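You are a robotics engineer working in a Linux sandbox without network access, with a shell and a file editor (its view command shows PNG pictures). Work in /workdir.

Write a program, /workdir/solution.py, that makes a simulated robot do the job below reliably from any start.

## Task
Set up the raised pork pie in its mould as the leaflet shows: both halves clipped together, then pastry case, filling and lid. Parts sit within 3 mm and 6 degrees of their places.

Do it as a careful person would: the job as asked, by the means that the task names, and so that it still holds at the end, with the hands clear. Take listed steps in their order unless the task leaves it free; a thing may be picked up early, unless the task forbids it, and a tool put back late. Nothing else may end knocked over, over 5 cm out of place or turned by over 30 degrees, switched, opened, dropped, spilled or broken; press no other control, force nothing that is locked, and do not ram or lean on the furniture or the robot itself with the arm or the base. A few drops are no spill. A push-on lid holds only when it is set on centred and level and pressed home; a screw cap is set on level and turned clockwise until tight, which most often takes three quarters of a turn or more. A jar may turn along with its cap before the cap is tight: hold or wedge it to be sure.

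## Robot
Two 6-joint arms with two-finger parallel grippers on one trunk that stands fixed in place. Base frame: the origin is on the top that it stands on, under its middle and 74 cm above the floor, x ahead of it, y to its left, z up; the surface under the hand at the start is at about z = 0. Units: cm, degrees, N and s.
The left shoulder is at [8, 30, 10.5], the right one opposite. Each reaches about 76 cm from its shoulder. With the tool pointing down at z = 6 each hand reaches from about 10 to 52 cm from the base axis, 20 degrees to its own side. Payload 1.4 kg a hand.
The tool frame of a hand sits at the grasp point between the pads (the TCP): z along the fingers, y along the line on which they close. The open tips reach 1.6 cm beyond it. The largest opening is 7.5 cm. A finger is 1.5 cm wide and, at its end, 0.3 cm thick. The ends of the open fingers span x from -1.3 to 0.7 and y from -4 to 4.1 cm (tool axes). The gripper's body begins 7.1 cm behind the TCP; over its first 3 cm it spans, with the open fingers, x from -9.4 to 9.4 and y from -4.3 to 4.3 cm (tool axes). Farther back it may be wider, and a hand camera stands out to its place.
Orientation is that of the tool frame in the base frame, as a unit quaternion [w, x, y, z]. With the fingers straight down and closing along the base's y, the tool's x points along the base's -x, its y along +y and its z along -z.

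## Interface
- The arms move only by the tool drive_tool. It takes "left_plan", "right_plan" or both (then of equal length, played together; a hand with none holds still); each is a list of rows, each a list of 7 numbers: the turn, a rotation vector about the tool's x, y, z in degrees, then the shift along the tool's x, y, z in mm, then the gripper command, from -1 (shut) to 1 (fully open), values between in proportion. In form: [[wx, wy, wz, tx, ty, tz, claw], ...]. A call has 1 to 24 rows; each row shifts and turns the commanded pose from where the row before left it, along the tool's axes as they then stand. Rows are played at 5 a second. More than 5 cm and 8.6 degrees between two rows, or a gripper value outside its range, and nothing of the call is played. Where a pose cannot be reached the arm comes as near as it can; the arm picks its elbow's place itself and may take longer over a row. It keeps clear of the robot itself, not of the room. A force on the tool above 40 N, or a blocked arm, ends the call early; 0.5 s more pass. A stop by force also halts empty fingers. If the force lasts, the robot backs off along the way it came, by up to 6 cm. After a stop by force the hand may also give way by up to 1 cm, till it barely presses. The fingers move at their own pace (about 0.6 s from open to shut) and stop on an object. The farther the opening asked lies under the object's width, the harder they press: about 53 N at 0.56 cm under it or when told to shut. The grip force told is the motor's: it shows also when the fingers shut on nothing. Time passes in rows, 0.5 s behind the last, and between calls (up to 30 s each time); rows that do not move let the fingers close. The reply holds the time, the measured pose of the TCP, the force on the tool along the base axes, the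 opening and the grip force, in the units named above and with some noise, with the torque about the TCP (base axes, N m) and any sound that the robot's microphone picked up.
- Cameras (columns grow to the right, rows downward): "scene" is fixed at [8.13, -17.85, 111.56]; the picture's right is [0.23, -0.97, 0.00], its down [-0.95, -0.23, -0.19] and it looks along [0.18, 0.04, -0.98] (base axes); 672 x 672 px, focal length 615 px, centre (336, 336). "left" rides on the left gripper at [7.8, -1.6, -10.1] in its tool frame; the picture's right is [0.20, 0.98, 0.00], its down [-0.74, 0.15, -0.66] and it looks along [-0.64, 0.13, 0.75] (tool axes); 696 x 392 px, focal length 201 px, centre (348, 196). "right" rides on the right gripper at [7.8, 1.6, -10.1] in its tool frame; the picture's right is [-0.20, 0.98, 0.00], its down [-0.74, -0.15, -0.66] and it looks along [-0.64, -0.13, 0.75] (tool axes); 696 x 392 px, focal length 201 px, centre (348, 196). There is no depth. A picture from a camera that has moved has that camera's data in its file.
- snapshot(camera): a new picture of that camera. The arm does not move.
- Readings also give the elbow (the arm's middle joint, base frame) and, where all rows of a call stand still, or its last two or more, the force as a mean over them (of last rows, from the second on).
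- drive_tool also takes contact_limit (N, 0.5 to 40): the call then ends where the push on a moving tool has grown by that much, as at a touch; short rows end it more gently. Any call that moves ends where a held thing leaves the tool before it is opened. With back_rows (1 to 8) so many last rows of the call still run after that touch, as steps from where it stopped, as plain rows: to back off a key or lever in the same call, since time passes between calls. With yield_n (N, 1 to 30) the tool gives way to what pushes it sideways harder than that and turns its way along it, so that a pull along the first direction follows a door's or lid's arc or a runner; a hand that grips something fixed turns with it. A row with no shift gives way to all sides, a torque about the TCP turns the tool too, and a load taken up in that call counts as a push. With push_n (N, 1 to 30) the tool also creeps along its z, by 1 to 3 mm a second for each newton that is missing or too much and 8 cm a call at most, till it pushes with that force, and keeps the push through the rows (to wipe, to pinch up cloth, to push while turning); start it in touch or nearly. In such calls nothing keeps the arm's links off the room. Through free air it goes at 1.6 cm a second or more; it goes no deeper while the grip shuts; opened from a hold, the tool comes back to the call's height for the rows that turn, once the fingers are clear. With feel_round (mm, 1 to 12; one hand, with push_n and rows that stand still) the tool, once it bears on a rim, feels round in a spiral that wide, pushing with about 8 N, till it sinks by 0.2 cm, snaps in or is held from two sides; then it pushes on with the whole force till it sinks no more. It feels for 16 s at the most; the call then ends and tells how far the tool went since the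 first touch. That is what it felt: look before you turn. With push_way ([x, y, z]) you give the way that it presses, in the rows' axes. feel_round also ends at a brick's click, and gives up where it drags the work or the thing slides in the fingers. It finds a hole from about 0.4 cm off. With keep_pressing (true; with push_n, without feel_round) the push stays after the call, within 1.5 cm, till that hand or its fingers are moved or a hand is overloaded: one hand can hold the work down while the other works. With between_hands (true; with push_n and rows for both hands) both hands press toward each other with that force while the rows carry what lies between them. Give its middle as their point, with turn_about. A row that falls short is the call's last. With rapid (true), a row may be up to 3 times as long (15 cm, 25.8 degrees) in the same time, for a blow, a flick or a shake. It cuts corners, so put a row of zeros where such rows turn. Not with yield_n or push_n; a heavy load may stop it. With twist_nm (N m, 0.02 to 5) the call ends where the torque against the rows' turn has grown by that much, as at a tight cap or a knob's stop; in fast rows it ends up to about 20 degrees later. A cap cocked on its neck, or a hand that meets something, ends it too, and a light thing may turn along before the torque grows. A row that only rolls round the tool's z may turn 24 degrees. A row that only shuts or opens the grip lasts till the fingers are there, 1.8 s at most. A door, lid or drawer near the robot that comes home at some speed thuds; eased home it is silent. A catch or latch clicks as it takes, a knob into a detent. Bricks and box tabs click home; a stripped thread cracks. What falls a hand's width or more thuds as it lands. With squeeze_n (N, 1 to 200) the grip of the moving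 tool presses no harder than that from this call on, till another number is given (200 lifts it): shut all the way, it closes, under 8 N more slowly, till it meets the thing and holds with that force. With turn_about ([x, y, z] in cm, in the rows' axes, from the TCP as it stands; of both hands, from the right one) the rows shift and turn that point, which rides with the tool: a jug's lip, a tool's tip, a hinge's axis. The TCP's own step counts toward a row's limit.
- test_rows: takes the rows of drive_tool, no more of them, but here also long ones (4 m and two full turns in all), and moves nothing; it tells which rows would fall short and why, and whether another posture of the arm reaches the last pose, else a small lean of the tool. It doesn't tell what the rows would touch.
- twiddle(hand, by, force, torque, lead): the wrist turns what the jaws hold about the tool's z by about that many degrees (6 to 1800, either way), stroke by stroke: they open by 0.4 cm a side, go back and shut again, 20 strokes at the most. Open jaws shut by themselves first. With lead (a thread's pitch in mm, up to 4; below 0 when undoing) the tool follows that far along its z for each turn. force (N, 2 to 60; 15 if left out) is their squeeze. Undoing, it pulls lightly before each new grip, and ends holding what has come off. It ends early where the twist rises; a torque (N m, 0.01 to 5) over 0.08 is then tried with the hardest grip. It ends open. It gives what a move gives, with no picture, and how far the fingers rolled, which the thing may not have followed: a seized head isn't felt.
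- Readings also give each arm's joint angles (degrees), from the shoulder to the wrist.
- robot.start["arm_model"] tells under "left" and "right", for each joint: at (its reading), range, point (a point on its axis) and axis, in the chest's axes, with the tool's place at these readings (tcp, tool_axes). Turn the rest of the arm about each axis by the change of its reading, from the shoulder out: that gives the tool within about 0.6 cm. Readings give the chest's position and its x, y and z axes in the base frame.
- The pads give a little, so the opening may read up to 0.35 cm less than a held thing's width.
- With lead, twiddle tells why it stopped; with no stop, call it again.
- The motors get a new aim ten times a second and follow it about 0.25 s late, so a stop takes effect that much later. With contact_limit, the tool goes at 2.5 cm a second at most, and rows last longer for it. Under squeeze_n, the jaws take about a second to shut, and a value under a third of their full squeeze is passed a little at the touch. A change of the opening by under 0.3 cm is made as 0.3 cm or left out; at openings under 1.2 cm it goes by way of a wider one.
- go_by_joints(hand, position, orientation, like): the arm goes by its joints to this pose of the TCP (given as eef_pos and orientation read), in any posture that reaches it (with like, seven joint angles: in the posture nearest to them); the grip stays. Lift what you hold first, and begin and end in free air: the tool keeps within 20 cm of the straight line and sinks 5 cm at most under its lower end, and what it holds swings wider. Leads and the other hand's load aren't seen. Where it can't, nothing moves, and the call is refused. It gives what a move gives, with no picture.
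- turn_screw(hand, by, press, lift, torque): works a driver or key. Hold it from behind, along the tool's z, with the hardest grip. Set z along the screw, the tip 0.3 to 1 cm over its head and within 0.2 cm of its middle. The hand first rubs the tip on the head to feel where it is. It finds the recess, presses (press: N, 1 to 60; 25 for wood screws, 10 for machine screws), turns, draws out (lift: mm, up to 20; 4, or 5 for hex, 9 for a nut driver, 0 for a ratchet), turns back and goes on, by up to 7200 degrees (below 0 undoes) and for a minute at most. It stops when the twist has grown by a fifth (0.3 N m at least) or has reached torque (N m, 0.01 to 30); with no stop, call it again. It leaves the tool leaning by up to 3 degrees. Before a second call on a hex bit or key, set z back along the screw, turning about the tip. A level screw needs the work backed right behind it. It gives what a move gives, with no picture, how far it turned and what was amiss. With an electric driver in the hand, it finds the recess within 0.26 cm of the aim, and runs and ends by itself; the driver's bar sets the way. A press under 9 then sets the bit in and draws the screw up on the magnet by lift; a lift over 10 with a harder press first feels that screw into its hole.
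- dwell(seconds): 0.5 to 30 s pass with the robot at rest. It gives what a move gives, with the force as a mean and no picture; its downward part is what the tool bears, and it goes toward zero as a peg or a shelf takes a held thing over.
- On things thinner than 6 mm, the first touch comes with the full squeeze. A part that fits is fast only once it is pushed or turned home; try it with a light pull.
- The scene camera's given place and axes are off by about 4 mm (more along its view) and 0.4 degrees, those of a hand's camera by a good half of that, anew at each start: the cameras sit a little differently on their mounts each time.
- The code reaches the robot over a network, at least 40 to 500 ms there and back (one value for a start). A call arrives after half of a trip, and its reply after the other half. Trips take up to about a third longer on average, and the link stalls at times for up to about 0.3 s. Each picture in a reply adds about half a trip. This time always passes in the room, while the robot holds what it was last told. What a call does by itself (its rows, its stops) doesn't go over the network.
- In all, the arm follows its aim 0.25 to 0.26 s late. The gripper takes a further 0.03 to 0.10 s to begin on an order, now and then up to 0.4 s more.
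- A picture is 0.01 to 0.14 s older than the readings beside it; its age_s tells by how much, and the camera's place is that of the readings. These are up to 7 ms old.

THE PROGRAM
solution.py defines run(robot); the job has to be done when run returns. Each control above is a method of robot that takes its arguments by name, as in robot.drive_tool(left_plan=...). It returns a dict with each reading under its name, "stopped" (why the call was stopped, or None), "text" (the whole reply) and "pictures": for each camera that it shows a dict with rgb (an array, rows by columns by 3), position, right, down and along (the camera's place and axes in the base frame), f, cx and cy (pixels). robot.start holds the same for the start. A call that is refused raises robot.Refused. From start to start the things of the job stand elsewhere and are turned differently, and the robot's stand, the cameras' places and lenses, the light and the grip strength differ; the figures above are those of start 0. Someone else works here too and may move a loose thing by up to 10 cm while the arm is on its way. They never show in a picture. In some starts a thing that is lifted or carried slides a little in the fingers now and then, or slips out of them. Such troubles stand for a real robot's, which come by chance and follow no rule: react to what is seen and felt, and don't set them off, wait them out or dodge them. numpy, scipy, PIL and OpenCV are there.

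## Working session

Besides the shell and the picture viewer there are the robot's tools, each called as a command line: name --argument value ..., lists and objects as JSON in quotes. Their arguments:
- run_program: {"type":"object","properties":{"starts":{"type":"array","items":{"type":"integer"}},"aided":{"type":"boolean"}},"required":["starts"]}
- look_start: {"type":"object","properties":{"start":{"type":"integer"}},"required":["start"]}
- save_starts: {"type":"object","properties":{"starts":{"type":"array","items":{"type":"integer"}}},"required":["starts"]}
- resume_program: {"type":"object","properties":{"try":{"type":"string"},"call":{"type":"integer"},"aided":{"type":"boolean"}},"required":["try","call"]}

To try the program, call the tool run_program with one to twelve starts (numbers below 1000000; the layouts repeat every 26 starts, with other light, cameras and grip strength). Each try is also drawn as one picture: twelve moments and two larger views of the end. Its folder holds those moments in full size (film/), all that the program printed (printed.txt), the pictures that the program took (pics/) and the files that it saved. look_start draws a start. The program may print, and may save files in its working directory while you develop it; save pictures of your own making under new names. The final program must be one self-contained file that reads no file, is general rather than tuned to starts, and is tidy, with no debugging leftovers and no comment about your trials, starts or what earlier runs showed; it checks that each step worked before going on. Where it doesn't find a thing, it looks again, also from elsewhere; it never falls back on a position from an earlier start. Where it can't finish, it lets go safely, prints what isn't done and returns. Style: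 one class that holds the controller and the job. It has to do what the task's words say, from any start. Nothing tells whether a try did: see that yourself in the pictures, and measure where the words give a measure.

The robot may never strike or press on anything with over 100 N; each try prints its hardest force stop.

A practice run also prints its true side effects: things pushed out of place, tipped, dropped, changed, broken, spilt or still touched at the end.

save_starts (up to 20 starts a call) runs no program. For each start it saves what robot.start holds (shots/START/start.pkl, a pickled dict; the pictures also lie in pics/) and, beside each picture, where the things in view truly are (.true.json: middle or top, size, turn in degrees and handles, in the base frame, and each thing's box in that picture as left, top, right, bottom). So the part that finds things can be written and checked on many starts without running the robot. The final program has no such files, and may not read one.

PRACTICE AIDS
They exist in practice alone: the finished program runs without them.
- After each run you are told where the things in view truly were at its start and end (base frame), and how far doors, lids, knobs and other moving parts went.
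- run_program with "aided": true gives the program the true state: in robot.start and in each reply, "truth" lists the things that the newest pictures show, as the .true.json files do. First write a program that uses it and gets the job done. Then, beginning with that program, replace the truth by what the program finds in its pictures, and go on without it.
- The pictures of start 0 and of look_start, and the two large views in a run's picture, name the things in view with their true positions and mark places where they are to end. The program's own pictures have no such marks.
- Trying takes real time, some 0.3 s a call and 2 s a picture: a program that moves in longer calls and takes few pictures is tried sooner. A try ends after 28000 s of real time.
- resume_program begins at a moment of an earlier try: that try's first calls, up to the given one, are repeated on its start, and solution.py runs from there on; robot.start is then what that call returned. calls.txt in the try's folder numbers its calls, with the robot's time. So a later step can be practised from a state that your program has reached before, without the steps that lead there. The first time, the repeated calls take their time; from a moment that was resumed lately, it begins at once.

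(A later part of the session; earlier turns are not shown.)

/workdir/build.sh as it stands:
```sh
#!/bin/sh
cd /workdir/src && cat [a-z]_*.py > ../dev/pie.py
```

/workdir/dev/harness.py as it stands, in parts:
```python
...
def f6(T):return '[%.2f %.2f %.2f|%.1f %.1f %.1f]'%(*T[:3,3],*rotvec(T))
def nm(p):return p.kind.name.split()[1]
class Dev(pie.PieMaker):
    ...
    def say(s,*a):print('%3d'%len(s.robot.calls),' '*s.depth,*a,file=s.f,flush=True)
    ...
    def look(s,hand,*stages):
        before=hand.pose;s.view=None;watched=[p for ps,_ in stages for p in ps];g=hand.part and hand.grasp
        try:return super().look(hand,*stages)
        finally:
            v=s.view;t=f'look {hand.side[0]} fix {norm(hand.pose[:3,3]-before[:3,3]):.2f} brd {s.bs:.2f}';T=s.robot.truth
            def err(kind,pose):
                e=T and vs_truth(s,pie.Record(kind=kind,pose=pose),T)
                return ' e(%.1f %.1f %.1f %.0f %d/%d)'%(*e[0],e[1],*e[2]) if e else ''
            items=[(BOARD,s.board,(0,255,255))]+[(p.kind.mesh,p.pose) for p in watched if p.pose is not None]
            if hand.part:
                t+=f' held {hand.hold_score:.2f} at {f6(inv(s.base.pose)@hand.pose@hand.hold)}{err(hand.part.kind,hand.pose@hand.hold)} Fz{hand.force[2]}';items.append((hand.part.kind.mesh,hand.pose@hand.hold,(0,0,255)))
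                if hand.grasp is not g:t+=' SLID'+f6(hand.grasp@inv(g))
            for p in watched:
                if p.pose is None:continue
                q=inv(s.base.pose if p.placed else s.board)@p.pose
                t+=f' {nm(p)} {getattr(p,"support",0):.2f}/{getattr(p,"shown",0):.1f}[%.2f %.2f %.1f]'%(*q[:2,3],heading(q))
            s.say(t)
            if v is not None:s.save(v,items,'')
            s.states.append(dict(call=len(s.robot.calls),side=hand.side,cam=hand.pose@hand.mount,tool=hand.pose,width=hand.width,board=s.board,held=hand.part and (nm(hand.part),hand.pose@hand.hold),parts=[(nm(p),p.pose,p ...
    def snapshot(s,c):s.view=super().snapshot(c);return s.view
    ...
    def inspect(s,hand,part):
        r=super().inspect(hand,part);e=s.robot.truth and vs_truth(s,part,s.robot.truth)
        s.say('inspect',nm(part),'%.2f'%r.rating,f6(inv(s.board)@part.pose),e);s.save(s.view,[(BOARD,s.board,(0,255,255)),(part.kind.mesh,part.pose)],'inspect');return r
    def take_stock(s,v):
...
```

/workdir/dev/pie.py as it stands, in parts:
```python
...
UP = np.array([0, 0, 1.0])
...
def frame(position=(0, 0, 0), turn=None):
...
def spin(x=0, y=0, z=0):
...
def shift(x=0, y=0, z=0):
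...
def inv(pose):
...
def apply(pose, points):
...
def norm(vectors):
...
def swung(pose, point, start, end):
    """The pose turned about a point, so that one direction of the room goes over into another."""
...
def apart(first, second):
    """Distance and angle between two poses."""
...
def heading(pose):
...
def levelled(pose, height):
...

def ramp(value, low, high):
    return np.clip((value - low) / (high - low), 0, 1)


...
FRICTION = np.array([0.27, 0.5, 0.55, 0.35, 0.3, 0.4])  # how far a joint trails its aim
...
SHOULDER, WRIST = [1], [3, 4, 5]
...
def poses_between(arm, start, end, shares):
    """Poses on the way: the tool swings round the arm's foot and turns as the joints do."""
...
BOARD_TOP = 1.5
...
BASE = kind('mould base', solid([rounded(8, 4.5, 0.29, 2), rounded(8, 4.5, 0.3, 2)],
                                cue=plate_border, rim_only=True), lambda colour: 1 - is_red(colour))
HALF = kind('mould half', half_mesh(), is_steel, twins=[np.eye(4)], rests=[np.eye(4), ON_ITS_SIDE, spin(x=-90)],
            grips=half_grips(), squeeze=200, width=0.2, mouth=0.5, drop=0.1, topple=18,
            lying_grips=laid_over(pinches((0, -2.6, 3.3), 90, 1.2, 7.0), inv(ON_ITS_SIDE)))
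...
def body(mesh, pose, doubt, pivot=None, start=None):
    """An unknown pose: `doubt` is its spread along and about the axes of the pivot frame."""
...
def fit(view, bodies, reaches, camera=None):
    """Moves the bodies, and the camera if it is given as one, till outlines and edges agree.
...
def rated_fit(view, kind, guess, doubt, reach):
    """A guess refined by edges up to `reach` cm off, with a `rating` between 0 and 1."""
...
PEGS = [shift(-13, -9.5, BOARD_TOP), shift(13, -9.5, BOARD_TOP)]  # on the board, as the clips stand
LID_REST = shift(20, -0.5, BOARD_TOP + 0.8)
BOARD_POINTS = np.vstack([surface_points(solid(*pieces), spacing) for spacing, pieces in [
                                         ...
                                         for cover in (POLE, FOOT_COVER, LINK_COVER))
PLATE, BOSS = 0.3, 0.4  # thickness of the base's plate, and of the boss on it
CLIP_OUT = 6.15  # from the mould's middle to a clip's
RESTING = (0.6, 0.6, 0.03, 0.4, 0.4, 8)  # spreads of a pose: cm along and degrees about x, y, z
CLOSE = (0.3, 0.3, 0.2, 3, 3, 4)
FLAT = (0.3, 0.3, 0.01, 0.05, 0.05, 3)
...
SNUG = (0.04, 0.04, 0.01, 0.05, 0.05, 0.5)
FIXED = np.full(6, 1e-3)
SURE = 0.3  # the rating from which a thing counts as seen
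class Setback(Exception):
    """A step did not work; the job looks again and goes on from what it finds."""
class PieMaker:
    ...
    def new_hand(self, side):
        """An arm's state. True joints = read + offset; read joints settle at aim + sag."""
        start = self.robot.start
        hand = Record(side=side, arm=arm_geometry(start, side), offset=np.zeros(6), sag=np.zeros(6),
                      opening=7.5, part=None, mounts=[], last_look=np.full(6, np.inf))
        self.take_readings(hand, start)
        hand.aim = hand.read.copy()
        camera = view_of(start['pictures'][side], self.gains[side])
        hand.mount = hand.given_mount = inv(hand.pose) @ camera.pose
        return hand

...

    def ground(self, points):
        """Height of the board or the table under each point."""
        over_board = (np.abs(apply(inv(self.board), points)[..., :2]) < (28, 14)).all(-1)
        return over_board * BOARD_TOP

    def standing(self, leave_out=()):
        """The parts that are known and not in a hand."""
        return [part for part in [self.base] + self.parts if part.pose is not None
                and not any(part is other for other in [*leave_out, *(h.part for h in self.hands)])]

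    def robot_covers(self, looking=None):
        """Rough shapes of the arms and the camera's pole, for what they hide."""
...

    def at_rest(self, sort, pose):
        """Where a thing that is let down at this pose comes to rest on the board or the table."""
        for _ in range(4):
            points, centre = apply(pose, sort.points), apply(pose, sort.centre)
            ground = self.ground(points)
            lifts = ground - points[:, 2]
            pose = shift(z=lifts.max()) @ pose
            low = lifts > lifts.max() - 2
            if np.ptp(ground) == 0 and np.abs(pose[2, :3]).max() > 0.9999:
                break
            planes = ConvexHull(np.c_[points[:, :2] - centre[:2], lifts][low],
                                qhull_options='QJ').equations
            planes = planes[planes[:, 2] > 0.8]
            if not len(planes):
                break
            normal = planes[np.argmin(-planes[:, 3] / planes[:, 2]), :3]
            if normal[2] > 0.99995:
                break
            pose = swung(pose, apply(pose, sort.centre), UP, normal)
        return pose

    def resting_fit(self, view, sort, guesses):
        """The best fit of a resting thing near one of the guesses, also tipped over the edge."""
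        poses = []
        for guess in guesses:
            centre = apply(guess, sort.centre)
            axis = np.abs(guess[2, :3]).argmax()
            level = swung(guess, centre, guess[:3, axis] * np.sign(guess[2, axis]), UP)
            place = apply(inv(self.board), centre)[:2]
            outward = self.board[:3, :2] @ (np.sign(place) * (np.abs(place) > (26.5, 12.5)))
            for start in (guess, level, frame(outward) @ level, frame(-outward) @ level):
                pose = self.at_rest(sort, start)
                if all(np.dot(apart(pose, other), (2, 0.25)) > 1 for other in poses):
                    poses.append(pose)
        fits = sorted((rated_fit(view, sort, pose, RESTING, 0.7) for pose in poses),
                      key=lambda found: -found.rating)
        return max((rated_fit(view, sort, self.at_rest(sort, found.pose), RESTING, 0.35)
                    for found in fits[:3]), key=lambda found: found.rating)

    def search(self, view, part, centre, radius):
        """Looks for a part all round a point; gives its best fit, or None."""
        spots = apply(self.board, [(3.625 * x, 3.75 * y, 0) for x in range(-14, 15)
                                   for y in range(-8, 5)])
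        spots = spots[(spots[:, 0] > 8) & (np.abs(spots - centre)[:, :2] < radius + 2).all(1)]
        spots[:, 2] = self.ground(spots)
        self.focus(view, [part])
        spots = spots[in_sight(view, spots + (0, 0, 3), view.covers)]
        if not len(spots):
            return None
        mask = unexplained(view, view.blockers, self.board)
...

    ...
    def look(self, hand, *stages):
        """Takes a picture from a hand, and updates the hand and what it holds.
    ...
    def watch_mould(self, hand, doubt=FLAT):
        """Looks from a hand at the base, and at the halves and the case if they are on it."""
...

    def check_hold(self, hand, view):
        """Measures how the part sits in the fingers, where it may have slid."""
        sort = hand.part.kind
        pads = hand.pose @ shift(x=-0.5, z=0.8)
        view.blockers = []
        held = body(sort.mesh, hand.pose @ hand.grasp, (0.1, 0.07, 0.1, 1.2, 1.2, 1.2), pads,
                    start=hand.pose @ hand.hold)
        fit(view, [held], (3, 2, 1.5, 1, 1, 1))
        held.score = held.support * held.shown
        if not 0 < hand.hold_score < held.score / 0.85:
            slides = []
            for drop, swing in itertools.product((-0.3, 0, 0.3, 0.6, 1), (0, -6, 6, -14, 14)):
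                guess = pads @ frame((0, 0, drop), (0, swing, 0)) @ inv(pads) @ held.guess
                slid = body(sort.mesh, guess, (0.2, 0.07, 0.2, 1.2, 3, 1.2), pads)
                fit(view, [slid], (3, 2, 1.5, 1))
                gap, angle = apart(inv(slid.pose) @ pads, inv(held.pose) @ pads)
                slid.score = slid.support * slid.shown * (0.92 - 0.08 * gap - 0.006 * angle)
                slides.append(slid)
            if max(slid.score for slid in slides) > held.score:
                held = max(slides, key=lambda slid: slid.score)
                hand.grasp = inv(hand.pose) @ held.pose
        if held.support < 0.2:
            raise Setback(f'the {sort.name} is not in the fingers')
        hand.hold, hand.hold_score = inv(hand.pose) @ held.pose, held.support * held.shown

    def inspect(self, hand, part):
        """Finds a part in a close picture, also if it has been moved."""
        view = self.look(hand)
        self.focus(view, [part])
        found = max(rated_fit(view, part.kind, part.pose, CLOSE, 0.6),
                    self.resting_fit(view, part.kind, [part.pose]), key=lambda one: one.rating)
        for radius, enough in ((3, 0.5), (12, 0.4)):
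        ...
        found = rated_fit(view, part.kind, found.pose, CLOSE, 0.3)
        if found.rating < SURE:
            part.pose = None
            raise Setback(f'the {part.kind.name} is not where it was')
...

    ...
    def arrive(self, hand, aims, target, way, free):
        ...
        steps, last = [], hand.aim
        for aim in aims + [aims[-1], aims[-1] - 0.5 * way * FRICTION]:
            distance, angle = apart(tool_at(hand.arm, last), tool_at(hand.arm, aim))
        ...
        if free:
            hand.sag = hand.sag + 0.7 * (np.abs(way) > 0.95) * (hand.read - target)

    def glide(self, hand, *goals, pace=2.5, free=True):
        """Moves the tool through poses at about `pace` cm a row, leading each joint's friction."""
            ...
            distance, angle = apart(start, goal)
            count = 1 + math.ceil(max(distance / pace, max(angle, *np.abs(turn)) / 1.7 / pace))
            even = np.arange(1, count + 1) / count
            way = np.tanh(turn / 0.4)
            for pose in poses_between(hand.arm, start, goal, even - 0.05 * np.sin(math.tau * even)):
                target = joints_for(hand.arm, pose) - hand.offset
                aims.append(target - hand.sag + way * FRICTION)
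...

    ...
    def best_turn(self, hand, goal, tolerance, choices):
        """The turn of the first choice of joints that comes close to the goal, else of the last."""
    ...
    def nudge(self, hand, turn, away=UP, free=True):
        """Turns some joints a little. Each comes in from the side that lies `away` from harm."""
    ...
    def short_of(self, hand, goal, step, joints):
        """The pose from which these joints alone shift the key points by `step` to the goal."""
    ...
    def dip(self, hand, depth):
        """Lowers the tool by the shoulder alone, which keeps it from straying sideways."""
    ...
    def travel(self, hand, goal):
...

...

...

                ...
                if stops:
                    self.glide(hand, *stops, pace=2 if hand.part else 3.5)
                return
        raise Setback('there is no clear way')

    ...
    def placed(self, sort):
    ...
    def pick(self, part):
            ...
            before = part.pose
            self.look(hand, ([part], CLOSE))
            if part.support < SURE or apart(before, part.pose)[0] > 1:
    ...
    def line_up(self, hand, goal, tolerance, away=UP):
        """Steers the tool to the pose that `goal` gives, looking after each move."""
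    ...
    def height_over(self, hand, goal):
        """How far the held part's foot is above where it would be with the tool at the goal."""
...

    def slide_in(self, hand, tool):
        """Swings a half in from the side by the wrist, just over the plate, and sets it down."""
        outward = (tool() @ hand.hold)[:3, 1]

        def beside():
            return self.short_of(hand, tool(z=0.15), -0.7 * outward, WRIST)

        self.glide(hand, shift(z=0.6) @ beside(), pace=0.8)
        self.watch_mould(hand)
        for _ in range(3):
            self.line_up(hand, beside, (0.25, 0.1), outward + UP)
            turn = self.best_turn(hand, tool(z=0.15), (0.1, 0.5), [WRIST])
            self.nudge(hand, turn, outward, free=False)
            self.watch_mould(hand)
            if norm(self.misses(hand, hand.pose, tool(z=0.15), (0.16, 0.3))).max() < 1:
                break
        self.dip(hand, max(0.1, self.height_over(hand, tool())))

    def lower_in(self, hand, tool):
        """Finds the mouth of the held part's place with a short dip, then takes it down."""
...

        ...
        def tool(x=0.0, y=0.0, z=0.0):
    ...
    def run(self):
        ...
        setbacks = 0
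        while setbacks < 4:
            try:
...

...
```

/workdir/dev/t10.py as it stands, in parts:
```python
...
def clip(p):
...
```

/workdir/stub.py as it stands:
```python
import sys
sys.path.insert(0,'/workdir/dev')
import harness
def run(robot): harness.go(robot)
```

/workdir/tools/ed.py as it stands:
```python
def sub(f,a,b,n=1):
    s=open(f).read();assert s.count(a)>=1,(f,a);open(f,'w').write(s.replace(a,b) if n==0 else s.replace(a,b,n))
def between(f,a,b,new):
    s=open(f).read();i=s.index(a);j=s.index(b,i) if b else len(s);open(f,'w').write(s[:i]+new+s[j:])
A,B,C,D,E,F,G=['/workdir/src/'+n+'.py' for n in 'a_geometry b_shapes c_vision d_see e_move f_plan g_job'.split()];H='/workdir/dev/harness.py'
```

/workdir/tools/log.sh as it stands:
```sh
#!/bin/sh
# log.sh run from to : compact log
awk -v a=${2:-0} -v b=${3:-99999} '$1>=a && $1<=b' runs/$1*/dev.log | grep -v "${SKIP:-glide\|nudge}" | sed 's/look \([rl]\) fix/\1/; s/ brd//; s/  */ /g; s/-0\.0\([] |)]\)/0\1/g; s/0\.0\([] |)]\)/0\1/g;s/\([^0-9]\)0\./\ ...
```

```bash
cd /workdir && cp stub.py solution.py && PYTHONPATH=tools python3 - <<'E'
from ed import *
sub(A,'''def ramp(value, low, high):
    return np.clip((value - low) / (high - low), 0, 1)
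''','''def laid_flat(pose, point):
    """The pose turned about a point till the steepest of its axes is vertical."""
    axis = np.abs(pose[2, :3]).argmax()
    return swung(pose, point, pose[:3, axis] * np.sign(pose[2, axis]), UP)


def is_flat(pose):
    return np.abs(pose[2, :3]).max() > math.cos(math.radians(1.5))


def ramp(value, low, high):
    return np.clip((value - low) / (high - low), 0, 1)


def eased(length, pace, braking):
    """Shares of a way, in steps up to `pace` long that grow from a creep and shrink to one."""
    for count in itertools.count(2):
        steps = np.minimum(pace, 0.25 * np.minimum(1.7 ** np.arange(count),
                                                   braking ** np.arange(count)[::-1]))
        if steps.sum() >= length:
            return np.cumsum(steps) / steps.sum()
''')
sub(E,'''            count = 1 + math.ceil(max(distance / pace, max(angle, *np.abs(turn)) / 1.7 / pace))
            even = np.arange(1, count + 1) / count
            way = np.tanh(turn / 0.4)
            for pose in poses_between(hand.arm, start, goal, even - 0.05 * np.sin(math.tau * even)):
''','''            shares = eased(max(distance, max(angle, *np.abs(turn)) / 1.9), pace,
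                           1.15 if pace < 1.5 else 1.6)
            way = np.tanh(turn / 0.4)
            for pose in poses_between(hand.arm, start, goal, shares):
''')
sub(E,"for aim in aims + [aims[-1], aims[-1] - 0.5 * way * FRICTION]:","for aim in aims + [aims[-1], aims[-1], aims[-1] - 0.5 * way * FRICTION]:")
sub(E,'''            hand.sag = hand.sag + 0.7 * (np.abs(way) > 0.95) * (hand.read - target)
''','''            sag = hand.sag + 0.7 * (np.abs(way) > 0.95) * (hand.read - target)
            hand.sag = np.clip(sag, hand.usual_sag - 0.7, hand.usual_sag + 0.7)
''')
sub(E,'''                    self.glide(hand, *stops, pace=2 if hand.part else 3.5)
''','''                    self.glide(hand, *stops, pace=2 if hand.part else 3.5)
                    hand.usual_sag = hand.sag
''')
sub(D,"opening=7.5, part=None, mounts=[], last_look=np.full(6, np.inf))","usual_sag=np.zeros(6), opening=7.5, part=None, mounts=[],\n                      last_look=np.full(6, np.inf))")
between(D,"    def ground(self","    def standing(",'''    def ground(self, points):
        """Height of the table, the board, the lid's rest or the base under each point."""
        heights = BOARD_TOP * (np.abs(apply(inv(self.board), points)[..., :2]) < (28, 14)).all(-1)
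        heights += REST * (norm(apply(inv(self.board @ LID_REST), points)[..., :2] / (3.6, 2.2)) < 1)
        if self.base.pose is not None:
            on_base = apply(inv(self.base.pose), points)[..., :2]
            heights += PLATE * (np.abs(on_base) < (8, 4.5)).all(-1)
            heights += BOSS * (norm(on_base / (4.3, 2.9)) < 1)
        return heights

''')
sub(D,"LID_REST = shift(20, -0.5, BOARD_TOP + 0.8)","PLATE, BOSS, REST = 0.3, 0.4, 0.8  # heights of the base's plate, the boss on it and the lid's rest\nLID_REST = shift(20, -0.5, BOARD_TOP + REST)")
sub(D,"PLATE, BOSS = 0.3, 0.4  # thickness of the base's plate, and of the boss on it\n","")
between(D,"    def at_rest(","    def search(",'''    def at_rest(self, sort, pose):
        """Where a thing that is let down at this pose comes to rest."""
        if sort is BASE:
            return levelled(pose, BOARD_TOP)
        for turn in range(5):
            if is_flat(pose):
                pose = laid_flat(pose, apply(pose, sort.centre))
            points = apply(pose, sort.points)
            ground = self.ground(points)
            lifts = ground - points[:, 2]
            pose = shift(z=lifts.max()) @ pose
            if turn == 4 or (is_flat(pose) and np.ptp(ground) == 0):
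                break
            centre = apply(pose, sort.centre)
            planes = ConvexHull(np.c_[points[:, :2] - centre[:2], lifts][lifts > lifts.max() - 2],
                                qhull_options='QJ').equations
            planes = planes[planes[:, 2] > 0.8]
            normal = planes[np.argmin(-planes[:, 3] / planes[:, 2]), :3] if len(planes) else UP
            if normal[2] > 0.9999:
                break
            pose = swung(pose, centre, UP, normal)
        return pose

    def resting_fit(self, view, sort, guesses):
        """The best fit of a resting thing near one of the guesses, also tipped over the edge."""
        poses = []
        for guess in guesses:
            centre = apply(guess, sort.centre)
            flat = laid_flat(guess, centre)
            place = apply(inv(self.board), centre)[:2]
            outward = self.board[:3, :2] @ (np.sign(place) * (np.abs(place) > (26.5, 12.5)))
            for start in (flat, guess, frame(outward) @ flat, frame(-outward) @ flat):
                pose = self.at_rest(sort, start)
                if all(np.dot(apart(pose, other), (2, 0.25)) > 1 for other in poses):
                    poses.append(pose)
        fits = sorted((rated_fit(view, sort, pose, RESTING, 0.7) for pose in poses),
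                      key=lambda found: -found.rating)
        poses = [self.at_rest(sort, found.pose) for found in fits[:3]]
        return max((rated_fit(view, sort, pose, FLAT if is_flat(pose) else CLOSE, 0.35)
                    for pose in poses), key=lambda found: found.rating)

''')
sub(D,"CLOSE = (0.3, 0.3, 0.2, 3, 3, 4)","CLOSE = (0.3, 0.3, 0.04, 1, 1, 4)\nLOOSE = (0.3, 0.3, 0.3, 4, 4, 4)")
between(D,"        found = max(rated_fit(view, part.kind, part.pose, CLOSE, 0.6),","        if found.rating < SURE:\n            part.pose = None",'''        found = self.resting_fit(view, part.kind, [part.pose])
        for radius, enough in ((0, 0.6), (3, 0.5), (12, 0.4)):
            if found.rating < enough:
                other = (self.search(view, part, part.pose[:3, 3], radius) if radius else
                         rated_fit(view, part.kind, part.pose, LOOSE, 0.6))
                if other and other.rating > 1.15 * found.rating:
                    found = other
''')
between(D,"    def check_hold(","    def inspect(",'''    def check_hold(self, hand, view):
        """Measures how the part sits in the fingers, where it may have twisted or slid."""
        sort = hand.part.kind
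        pads = hand.pose @ shift(x=-0.5, z=0.8)
        view.blockers = []

        def attempt(drop=0, swing=0, roll=0, yaw=0):
            slide = pads @ frame((0, 0, drop), (0, swing, 0)) @ inv(pads)
            twist = pads @ spin(roll, 0, yaw) @ inv(pads)
            held = body(sort.mesh, slide @ hand.pose @ hand.grasp, HELD, pads,
                        start=twist @ slide @ hand.pose @ hand.hold)
            fit(view, [held], (2.5, 1.5, 1, 1))
            held.score = held.support * held.shown
            held.slid = bool(drop or swing)
            held.merit = held.score * (1 - 0.03 * bool(roll or yaw) - 0.08 * held.slid
                                       - 0.06 * abs(drop) - 0.005 * abs(swing))
            return held

        tries = [attempt()] + [attempt(*change) for step in np.diag((0.25, 4, 2.5, 2.5))
                               for change in (step, -step)]
        if not 0 < 0.8 * hand.hold_score < max(held.score for held in tries):
            tries += [attempt(drop, swing) for drop in (-0.5, 0, 0.3, 0.6, 0.9, 1.2)
                      for swing in range(-18, 19, 6)]
        held = max(tries, key=lambda held: held.merit)
        if held.support < 0.2:
            raise Setback(f'the {sort.name} is not in the fingers')
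        hand.hold, hand.hold_score = inv(hand.pose) @ held.pose, held.score
        if held.slid:
            hand.grasp = hand.hold

''')
sub(D,"FIXED = np.full","HELD = (0.02, 0.03, 0.05, 0.7, 0.3, 0.7)\nFIXED = np.full")
sub(G,"self.look(hand, ([part], CLOSE))","self.look(hand, ([part], FLAT if is_flat(part.pose) else CLOSE))",0)
between(G,"    def slide_in(","    def lower_in(",'''    def slide_in(self, hand, tool):
        """Feels for the plate beside a half's place, then swings the half in by the wrist."""
        outward = (tool() @ hand.hold)[:3, 1]
        self.line_up(hand, lambda: self.short_of(hand, tool(z=0.6), -0.7 * outward, WRIST),
                     (0.25, 0.15), outward + UP)
        self.dip(hand, self.height_over(hand, tool()) + 0.25)
        floor = self.height_over(hand, tool())
        self.dip(hand, -0.2)
        for press in (0.05, 0.15, 0.25):
            goal = tool(y=-press - 0.1 * len(self.placed(HALF)), z=floor + 0.2)
            self.nudge(hand, self.best_turn(hand, goal, (0.1, 0.5), [WRIST]), outward, free=False)
            self.watch_mould(hand)
            flanges = apply(inv(tool() @ hand.hold) @ hand.pose @ hand.hold, [(6, 0, 0), (-6, 0, 0)])
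            if flanges[:, 1].max() < 0.13 and abs(flanges[:, 0].mean()) < 0.2:
                break
        self.dip(hand, max(0.1, self.height_over(hand, tool(z=floor)) + 0.05))

''')
sub(H,"held=hand.part and (nm(hand.part),hand.pose@hand.hold),","held=hand.part and (nm(hand.part),hand.pose@hand.hold),grasp=g,")
sub(H,"""[%.2f %.2f %.1f]'%(*q[:2,3],heading(q))""","""[%.2f %.2f %.1f]'%(*q[:2,3],heading(q))+(err(p.kind,p.pose) if not hand.part and p is watched[-1] else '')""")
sub(H,"s.say('inspect',nm(part),'%.2f'%r.rating,f6(inv(s.board)@part.pose),e)","s.say('inspect',nm(part),'%.2f'%r.rating,f6(inv(s.board)@part.pose),'e(%.1f %.1f %.1f %.0f %d/%d)'%(*e[0],e[1],*e[2]) if e else '')")
sub(G,"        while setbacks < 4:","        while setbacks < 3:")
E
./build.sh; cd dev;  python3 -c "import harness"
```

```text
(no output)
```

run_program --starts '[4]' --aided true

```text
start 4: the program ran to its end; ended at 475 s after 200 calls; force stops 0; side effects: gm clip1 is still touched; picture: runs/019_start4/film.png
truly, at the start (base frame, cm): mould half middle [23.5, -9.3, 4.1], turned 1.0 degrees; mould half middle [44.3, -23.1, 4.1], turned -96.0 degrees; mould clip middle [24.5, -19.0, 4.3], turned -90.0 degrees; mould clip middle [24.5, -45.0, 4.3], turned -90.0 degrees; pastry case middle [45.4, -40.5, 4.3], turned -109.0 degrees; pork filling middle [23.6, -33.6, 3.6], turned -139.0 degrees; pastry lid middle [33.5, -52.0, 3.7], turned -90.0 degrees; mould base middle [34.0, -32.0, 1.9], turned -90.0 degrees; red prep board middle [34.0, -32.0, 1.8], turned -90.0 degrees
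truly, at the end (base frame, cm): mould half middle [35.6, -31.9, 4.4], turned -88.0 degrees; mould half middle [32.2, -32.1, 4.4], turned 92.0 degrees; mould clip middle [33.7, -25.5, 4.6], turned 92.0 degrees; mould clip middle [34.1, -38.2, 10.6], turned -89.0 degrees; pastry case middle [45.4, -40.5, 4.3], turned -109.0 degrees; pork filling middle [23.6, -33.6, 3.6], turned -139.0 degrees; pastry lid middle [33.5, -52.0, 3.7], turned -90.0 degrees; mould base middle [34.0, -32.0, 1.9], turned -90.0 degrees; red prep board middle [34.0, -32.0, 1.8], turned -90.0 degrees; pork pie leaflet middle [64.4, -32.0, 13.3], turned -91.0 degrees
Setback: a move was stopped: stopped in row 11 (right hand): the held thing left the tool; the commanded pose is now the measured one.
Setback: the mould clip sticks on its way down.
Setback: the mould clip is not in the fingers.
```

```bash
cd /workdir && W=150 tools/log.sh 019 | grep -v "take\|stock" | head -100
```

```text
 9 r .83 .75
 9 inspect half .51 [-21.12 -10.57 1.50|0 0 90.3] e(-.1 .1 0 -1 0/0)
 11 r .09 .72 half .50/.8[-21.13 -10.56 90.2] e(-.1 .1 0 -1 0/0)
 13 r .13 .67 half .50/.9[-21.17 -10.53 89.8] e(0 .1 0 -1 0/0)
 15 r .07 .66 half .53/.8[-21.18 -10.54 89.8] e(0 .1 0 -1 0/0)
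 16 fingers 0 -> .26 59.6 N
 18 r .09 .73 held .33 at [-21.20 -10.56 3.21|-.4 -1.0 89.9] e(0 .1 .1 -1 1/2) Fz-.8
 21 r .48 .85 held .34 at [.12 .37 7.06|0 .7 -.3] e(.1 .1 .2 -1 1/1) Fz0 base .68/.8[.00 .03 .1]
 23 r .11 .87 held .28 at [.07 .66 .82|1.1 .1 -.1] e(.1 .2 .2 -1 1/1) Fz-1.5 base .59/.9[-.03 .06 -.1]
 27 r .04 .87 held .26 at [-.12 .06 .60|-.2 .3 -.3] e(.2 .1 .1 -1 0/1) Fz-.8 base .62/.9[.00 .09 .2]
 29 fingers 1.46 -> 1.46 0 N
 31 r .04 .83 base .69/.9[.03 .03 .1] half .55/.8[-.02 .06 2.2] e(.1 0 0 1 0/0)
 37 r .60 .87
 37 inspect half .52 [-8.97 8.70 1.50|0 0 -5.4] e(0 -.1 0 1 0/0)
 39 r .05 .85 half .50/.9[-8.98 8.70 -5.3] e(0 -.1 0 1 0/0)
 41 r .06 .75 half .48/.8[-8.95 8.74 -5.7] e(.1 -.1 0 0 0/0)
 42 r .01 .76 half .48/.8[-8.93 8.74 -5.5] e(.1 -.1 0 0 0/0)
 43 fingers 0 -> .29 60.5 N
 45 r .09 .87 held .35 at [-9.02 8.47 2.57|-1.1 -.2 -6.8] e(0 -.2 .1 0 1/2) Fz-1.3
 49 r .70 .88 held .34 at [-.62 -.54 7.06|-.3 -.6 -177.4] e(.1 .2 .2 1 0/1) Fz-.2 base .71/.5[-.09 .02 -.1] half .56/.9[-.04 .05 1.4]
 51 r .14 .88 held .38 at [-.17 -.82 .95|-.8 -.5 -177.7] e(.2 .2 .2 0 1/1) Fz-1.3 base .54/.5[-.07 .13 -.2] half .45/1.0[-.04 .04 1.4]
 53 r .04 .87 held .35 at [-.07 -.68 .77|-.4 -.9 -178.4] e(.1 .2 .1 0 1/1) Fz-1.2 base .55/.5[-.11 .10 -.4] half .46/1.0[-.04 .04 1.4]
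 57 r .03 .88 held .34 at [-.07 -.08 .64|0 .4 -177.6] e(.2 .3 0 1 0/2) Fz-.5 base .61/.5[-.09 .12 -.3] half .47/.8[-.04 .04 1.4]
 59 r .07 .88 held .32 at [-.09 -.03 .63|-.4 .4 -178.1] e(.2 .3 0 2 0/2) Fz-.6 base .62/.5[-.17 .08 -.3] half .34/.8[-.04 .04 1.3]
 61 fingers 1.49 -> 1.48 0 N
 63 r .04 .85 base .68/.5[-.13 .02 -.1] half .49/.9[-.08 .06 -178.7] e(.1 .3 0 1 0/0)
 69 r .44 .85
 69 inspect clip .58 [-13.19 -9.46 1.50|0 0 -3.0] e(0 .2 0 -3 0/0)
 71 r .02 .86 clip .50/1.0[-13.21 -9.42 -3.6] e(.1 .2 0 -4 0/0)
 73 r .04 .85 clip .48/1.0[-13.22 -9.45 -2.3] e(.1 .2 0 -2 0/0)
 76 r .03 .85 clip .49/1.0[-13.23 -9.44 -.8] e(.1 .2 0 -1 0/0)
 77 fingers 0 -> 1.13 59.7 N
 79 r .11 .85 held .21 at [-13.12 -9.45 2.85|.1 0 -3.8] e(0 .2 0 1 0/0) Fz-.4
 83 r .30 .88 held .20 at [-6.60 .18 6.71|.2 -1.1 -178.7] e(.2 -.1 -.1 0 1/0) Fz0 SLID[.01 -.01 .28|.3 0 0] base .82/.7[-.04 .03 -.1] half .44/.6[-.04
 85 r .04 .87 held .24 at [-6.43 -.28 5.85|.2 .5 -178.8] e(.3 -.1 -.1 0 0/2) Fz-.9 base .81/.7[-.09 .07 0] half .41/.6[-.03 .02 1.9] half .59/.2[-.07 
 87 r .03 .88 held .23 at [-6.46 .05 5.83|0 1.8 -178.7] e(.3 -.1 -.2 0 1/2) Fz0 base .81/.7[-.07 .07 -.1] half .41/.5[-.03 .02 2.0] half .57/.2[-.07 .
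 91 r .04 .88 held .24 at [-6.38 -.17 6.12|-.2 2.3 -179.1] e(.2 0 -.1 -0 2/3) Fz-.9 base .82/.7[-.10 .09 0] half .45/.6[-.02 .02 2.1] half .59/.2[-.07
 93 r .03 .87 held .23 at [-6.36 -.07 6.01|.2 -1.9 179.2] e(.2 -.1 -.1 0 1/2) Fz-.1 base .81/.7[-.07 .07 0] half .41/.5[-.02 .02 2.1] half .61/.2[-.07
 95 r .14 .87 held .25 at [-6.21 -.19 4.71|.1 1.8 178.7] e(.1 -.1 -.1 -0 1/0) Fz-.6 base .80/.7[-.16 .07 .1] half .47/.5[-.02 .04 2.1] half .36/.2[-.0
 97 r .07 .88 held .25 at [-6.32 -.32 3.06|-.2 -1.1 -178.4] e(.2 -.1 -.1 -0 1/0) Fz-.8 base .76/.7[-.09 .06 .1] half .58/.3[-.03 .04 2.0] half .28/.1[
 99 r .07 .88 held .24 at [-6.29 -.33 1.60|-.1 -.7 -178.5] e(.1 -.1 -.1 -0 0/1) Fz-.5 base .77/.7[-.06 .07 .2] half .59/.2[-.03 .04 2.0] half .11/.0[-
101 r .04 .90 held .23 at [-6.34 -.33 .18|-.1 -.4 -178.6] e(.1 -.1 -.1 -0 0/1) Fz0 base .73/.6[-.05 .07 .2] half .67/.1[-.03 .04 2.0] half .37/.1[-.08
102 fingers 2.4 -> 2.43 .1 N
104 r .08 .87 base .80/.6[-.04 .03 .2] clip .53/1.0[-6.33 -.32 -178.4] e(.1 -.1 0 -0 0/0)
110 r .72 .88
110 inspect clip .51 [13.01 -9.56 1.50|0 0 -3.4] e(-.1 0 0 -3 0/0)
112 r .06 .85 clip .45/1.0[13.07 -9.59 -3.6] e(-.1 -.1 0 -4 0/0)
114 r .11 .85 clip .45/1.0[13.05 -9.58 -1.4] e(-.1 0 0 -1 0/0)
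116 r .02 .84 clip .44/1.0[13.08 -9.59 -1.6] e(-.1 -.1 0 -2 0/0)
117 fingers 0 -> 1.14 60.2 N
118 SETBACK a move was stopped: stopped in row 11 (right hand): the held thing left the tool; the commanded pose is now the measured one
119 fingers 1.2 -> 1.2 .1 N
126 r .17 .87
126 inspect clip .46 [12.96 -9.64 1.50|0 0 -7.6] e(0 0 0 -5 0/0)
128 r .06 .87 clip .49/1.0[13.01 -9.66 -6.0] e(-.1 0 0 -3 0/0)
130 r .10 .86 clip .48/1.0[13.04 -9.66 -5.1] e(-.1 0 0 -2 0/0)
131 r .01 .85 clip .46/1.0[13.05 -9.66 -4.4] e(-.1 -.1 0 -1 0/0)
132 fingers 0 -> 1.13 59.7 N
134 r .08 .85 held .26 at [13.05 -9.63 3.07|-.5 -.1 -6.3] e(0 0 0 -0 0/0) Fz-.6
136 r .37 .85 held .28 at [6.04 .65 7.05|-.2 -.5 2.1] e(0 0 .1 1 1/1) Fz-1.4 base .61/.4[-.04 -.02 -.3] half .39/.5[-.01 .04 2.2] half .36/.5[-.09 .04
138 r .13 .87 held .29 at [6.26 .17 5.81|.3 -.5 2.2] e(.1 0 0 0 1/1) Fz-.5 base .66/.4[-.03 -.03 -.1] half .49/.5[.01 .03 2.4] half .39/.5[-.11 .04 -1
142 r .09 .88 held .29 at [6.36 .37 5.99|.8 -.8 .9] e(.1 0 0 1 1/2) Fz-.8 base .67/.4[-.04 -.00 -.2] half .46/.5[.02 .03 2.5] half .42/.5[-.12 .04 -17
144 r .06 .88 held .26 at [6.34 .17 4.86|-1.4 -.1 .8] e(.1 0 .1 1 1/1) Fz-.3 base .68/.4[.00 .02 -.2] half .50/.5[.03 .03 2.4] half .45/.5[-.13 .03 -1
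146 r .19 .87 held .26 at [6.29 .30 3.38|-.1 -.3 1.7] e(.1 -.1 0 1 0/1) Fz.2 base .72/.3[.02 .02 0] half .45/.5[.03 .03 2.5] half .41/.5[-.12 .02 -178
148 r .03 .88 held .15 at [6.98 .40 2.62|.5 -12.2 2.2] e(.1 -.5 .6 0 12/1) Fz-.7 SLID[.16 -.00 -.36|.1 -12.0 0] base .70/.3[.08 .03 -.1] half .45/.5[.
148 SETBACK the mould clip sticks on its way down
153 r .62 .87 held .23 at [-24.38 10.02 2.03|4.1 3.8 -129.7] e(-.3 .4 .4 0 5/12) Fz-.4 SLID[-.06 -.01 -.04|.6 4.0 -.1]
155 r .19 .85 held .24 at [-23.91 9.17 .51|5.3 1.9 -129.7] e(-.3 .3 .4 0 5/9) Fz2.6 SLID[-.06 .01 -.03|-.1 4.0 .1] base .85/.2[-.00 -.11 0] half .00/.
157 fingers 2.4 -> 2.43 .1 N
166 r .18 .86
166 inspect clip .54 [-23.60 9.43 1.50|0 0 -131.5] e(-.1 .1 0 -2 0/0)
168 r .21 .82 clip .54/1.0[-23.58 9.41 -131.2] e(-.1 .1 0 -1 0/0)
170 r .05 .84 clip .51/1.0[-23.62 9.37 -131.0] e(-.1 .1 0 -1 0/0)
174 r .05 .84 clip .49/1.0[-23.65 9.34 -130.8] e(-.2 .1 0 -1 0/0)
175 fingers 0 -> 1.13 59.9 N
177 r .05 .87 held .24 at [-23.67 9.47 2.96|.1 -.3 -131.3] e(-.1 .2 0 -0 0/1) Fz-1.2
181 r .55 .86 held .23 at [5.54 -.32 6.95|0 0 2.1] e(.1 -.1 .1 0 0/1) Fz.4 base .74/.6[.04 .01 .1] half .50/.7[.02 .02 2.2] half .42/.6[-.11 .05 -178.
183 r .04 .86 held .22 at [6.24 .18 5.91|.5 -.3 1.8] e(.1 -.1 0 -0 1/1) Fz-.1 base .70/.5[.06 .02 .1] half .50/.6[.01 .03 2.1] half .41/.6[-.11 .06 -1
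185 r .04 .85 held .22 at [6.46 .40 5.90|.9 -.6 1.9] e(.2 -.1 .1 -0 1/2) Fz.6 base .71/.5[.06 .02 0] half .52/.6[.01 .03 2.0] half .44/.6[-.11 .07 -17
189 r .03 .87 held .24 at [6.30 .22 5.95|.1 -.2 -1.4] e(.1 -.1 .1 -0 0/1) Fz.6 base .69/.5[.05 .02 .1] half .59/.5[.01 .03 2.0] half .44/.6[-.11 .08 -
191 r .04 .86 held .24 at [6.30 .29 5.93|.2 -.2 -2.5] e(.1 -.1 .1 -0 0/1) Fz-.9 base .67/.5[.05 .01 .2] half .56/.5[.01 .03 2.0] half .41/.6[-.11 .08 
193 r .03 .88 held .25 at [6.26 .15 5.07|-1.5 .4 -2.8] e(.1 -.2 0 0 1/1) Fz1.0 base .65/.5[.08 .01 .2] half .60/.5[-.00 .03 1.8] half .46/.6[-.10 .08 
195 r .03 .88 held .22 at [6.18 .18 3.52|-.3 .1 1.7] e(.1 0 0 -0 0/0) Fz.8 base .69/.5[.01 .03 .1] half .52/.5[-.01 .04 1.7] half .45/.6[-.10 .07 -178
197 r .02 .89 held .15 at [6.17 .28 2.07|.2 0 1.7] e(.3 0 .1 -0 0/1) Fz-.5 base .65/.4[.00 .08 0] half .49/.5[-.02 .04 1.5] half .44/.6[-.10 .06 -178.
199 r .00 .89 held .15 at [6.15 .18 .47|.1 0 1.3] e(.2 0 .1 0 0/1) Fz-.2 base .65/.4[.00 .08 0] half .49/.5[-.02 .04 1.5] half .44/.6[-.10 .06 -178.4]
199 SETBACK the mould clip is not in the fingers
```

```bash
cd /workdir; wc -l src/*.py; cat build.sh; cat stub.py; ls dev tools; ls runs | tail -5
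```

```text
  204 src/a_geometry.py
  233 src/b_shapes.py
  248 src/c_vision.py
  339 src/d_see.py
  187 src/e_move.py
  142 src/f_plan.py
  197 src/g_job.py
 1550 total
#!/bin/sh
cd /workdir/src && cat [a-z]_*.py > ../dev/pie.py
import sys
sys.path.insert(0,'/workdir/dev')
import harness
def run(robot): harness.go(robot)
dev:
__pycache__
core.py
dbg.py
exp.py
harness.py
load.py
pie.py
t1.py
t10.py
t11.py
t12.py
t2.py
t3.py
t4.py
t5.py
t6.py
t7.py
t8.py
t9.py
t_clip.py
t_insp.py
t_joints.py
t_plan.py
t_rest.py
t_scene.py

tools:
crop.py
ed.py
layouts.py
log.sh
mont.py
sheet.py
zoom.py
016_start4
017_start4
018_start4
018_start40
019_start4
```

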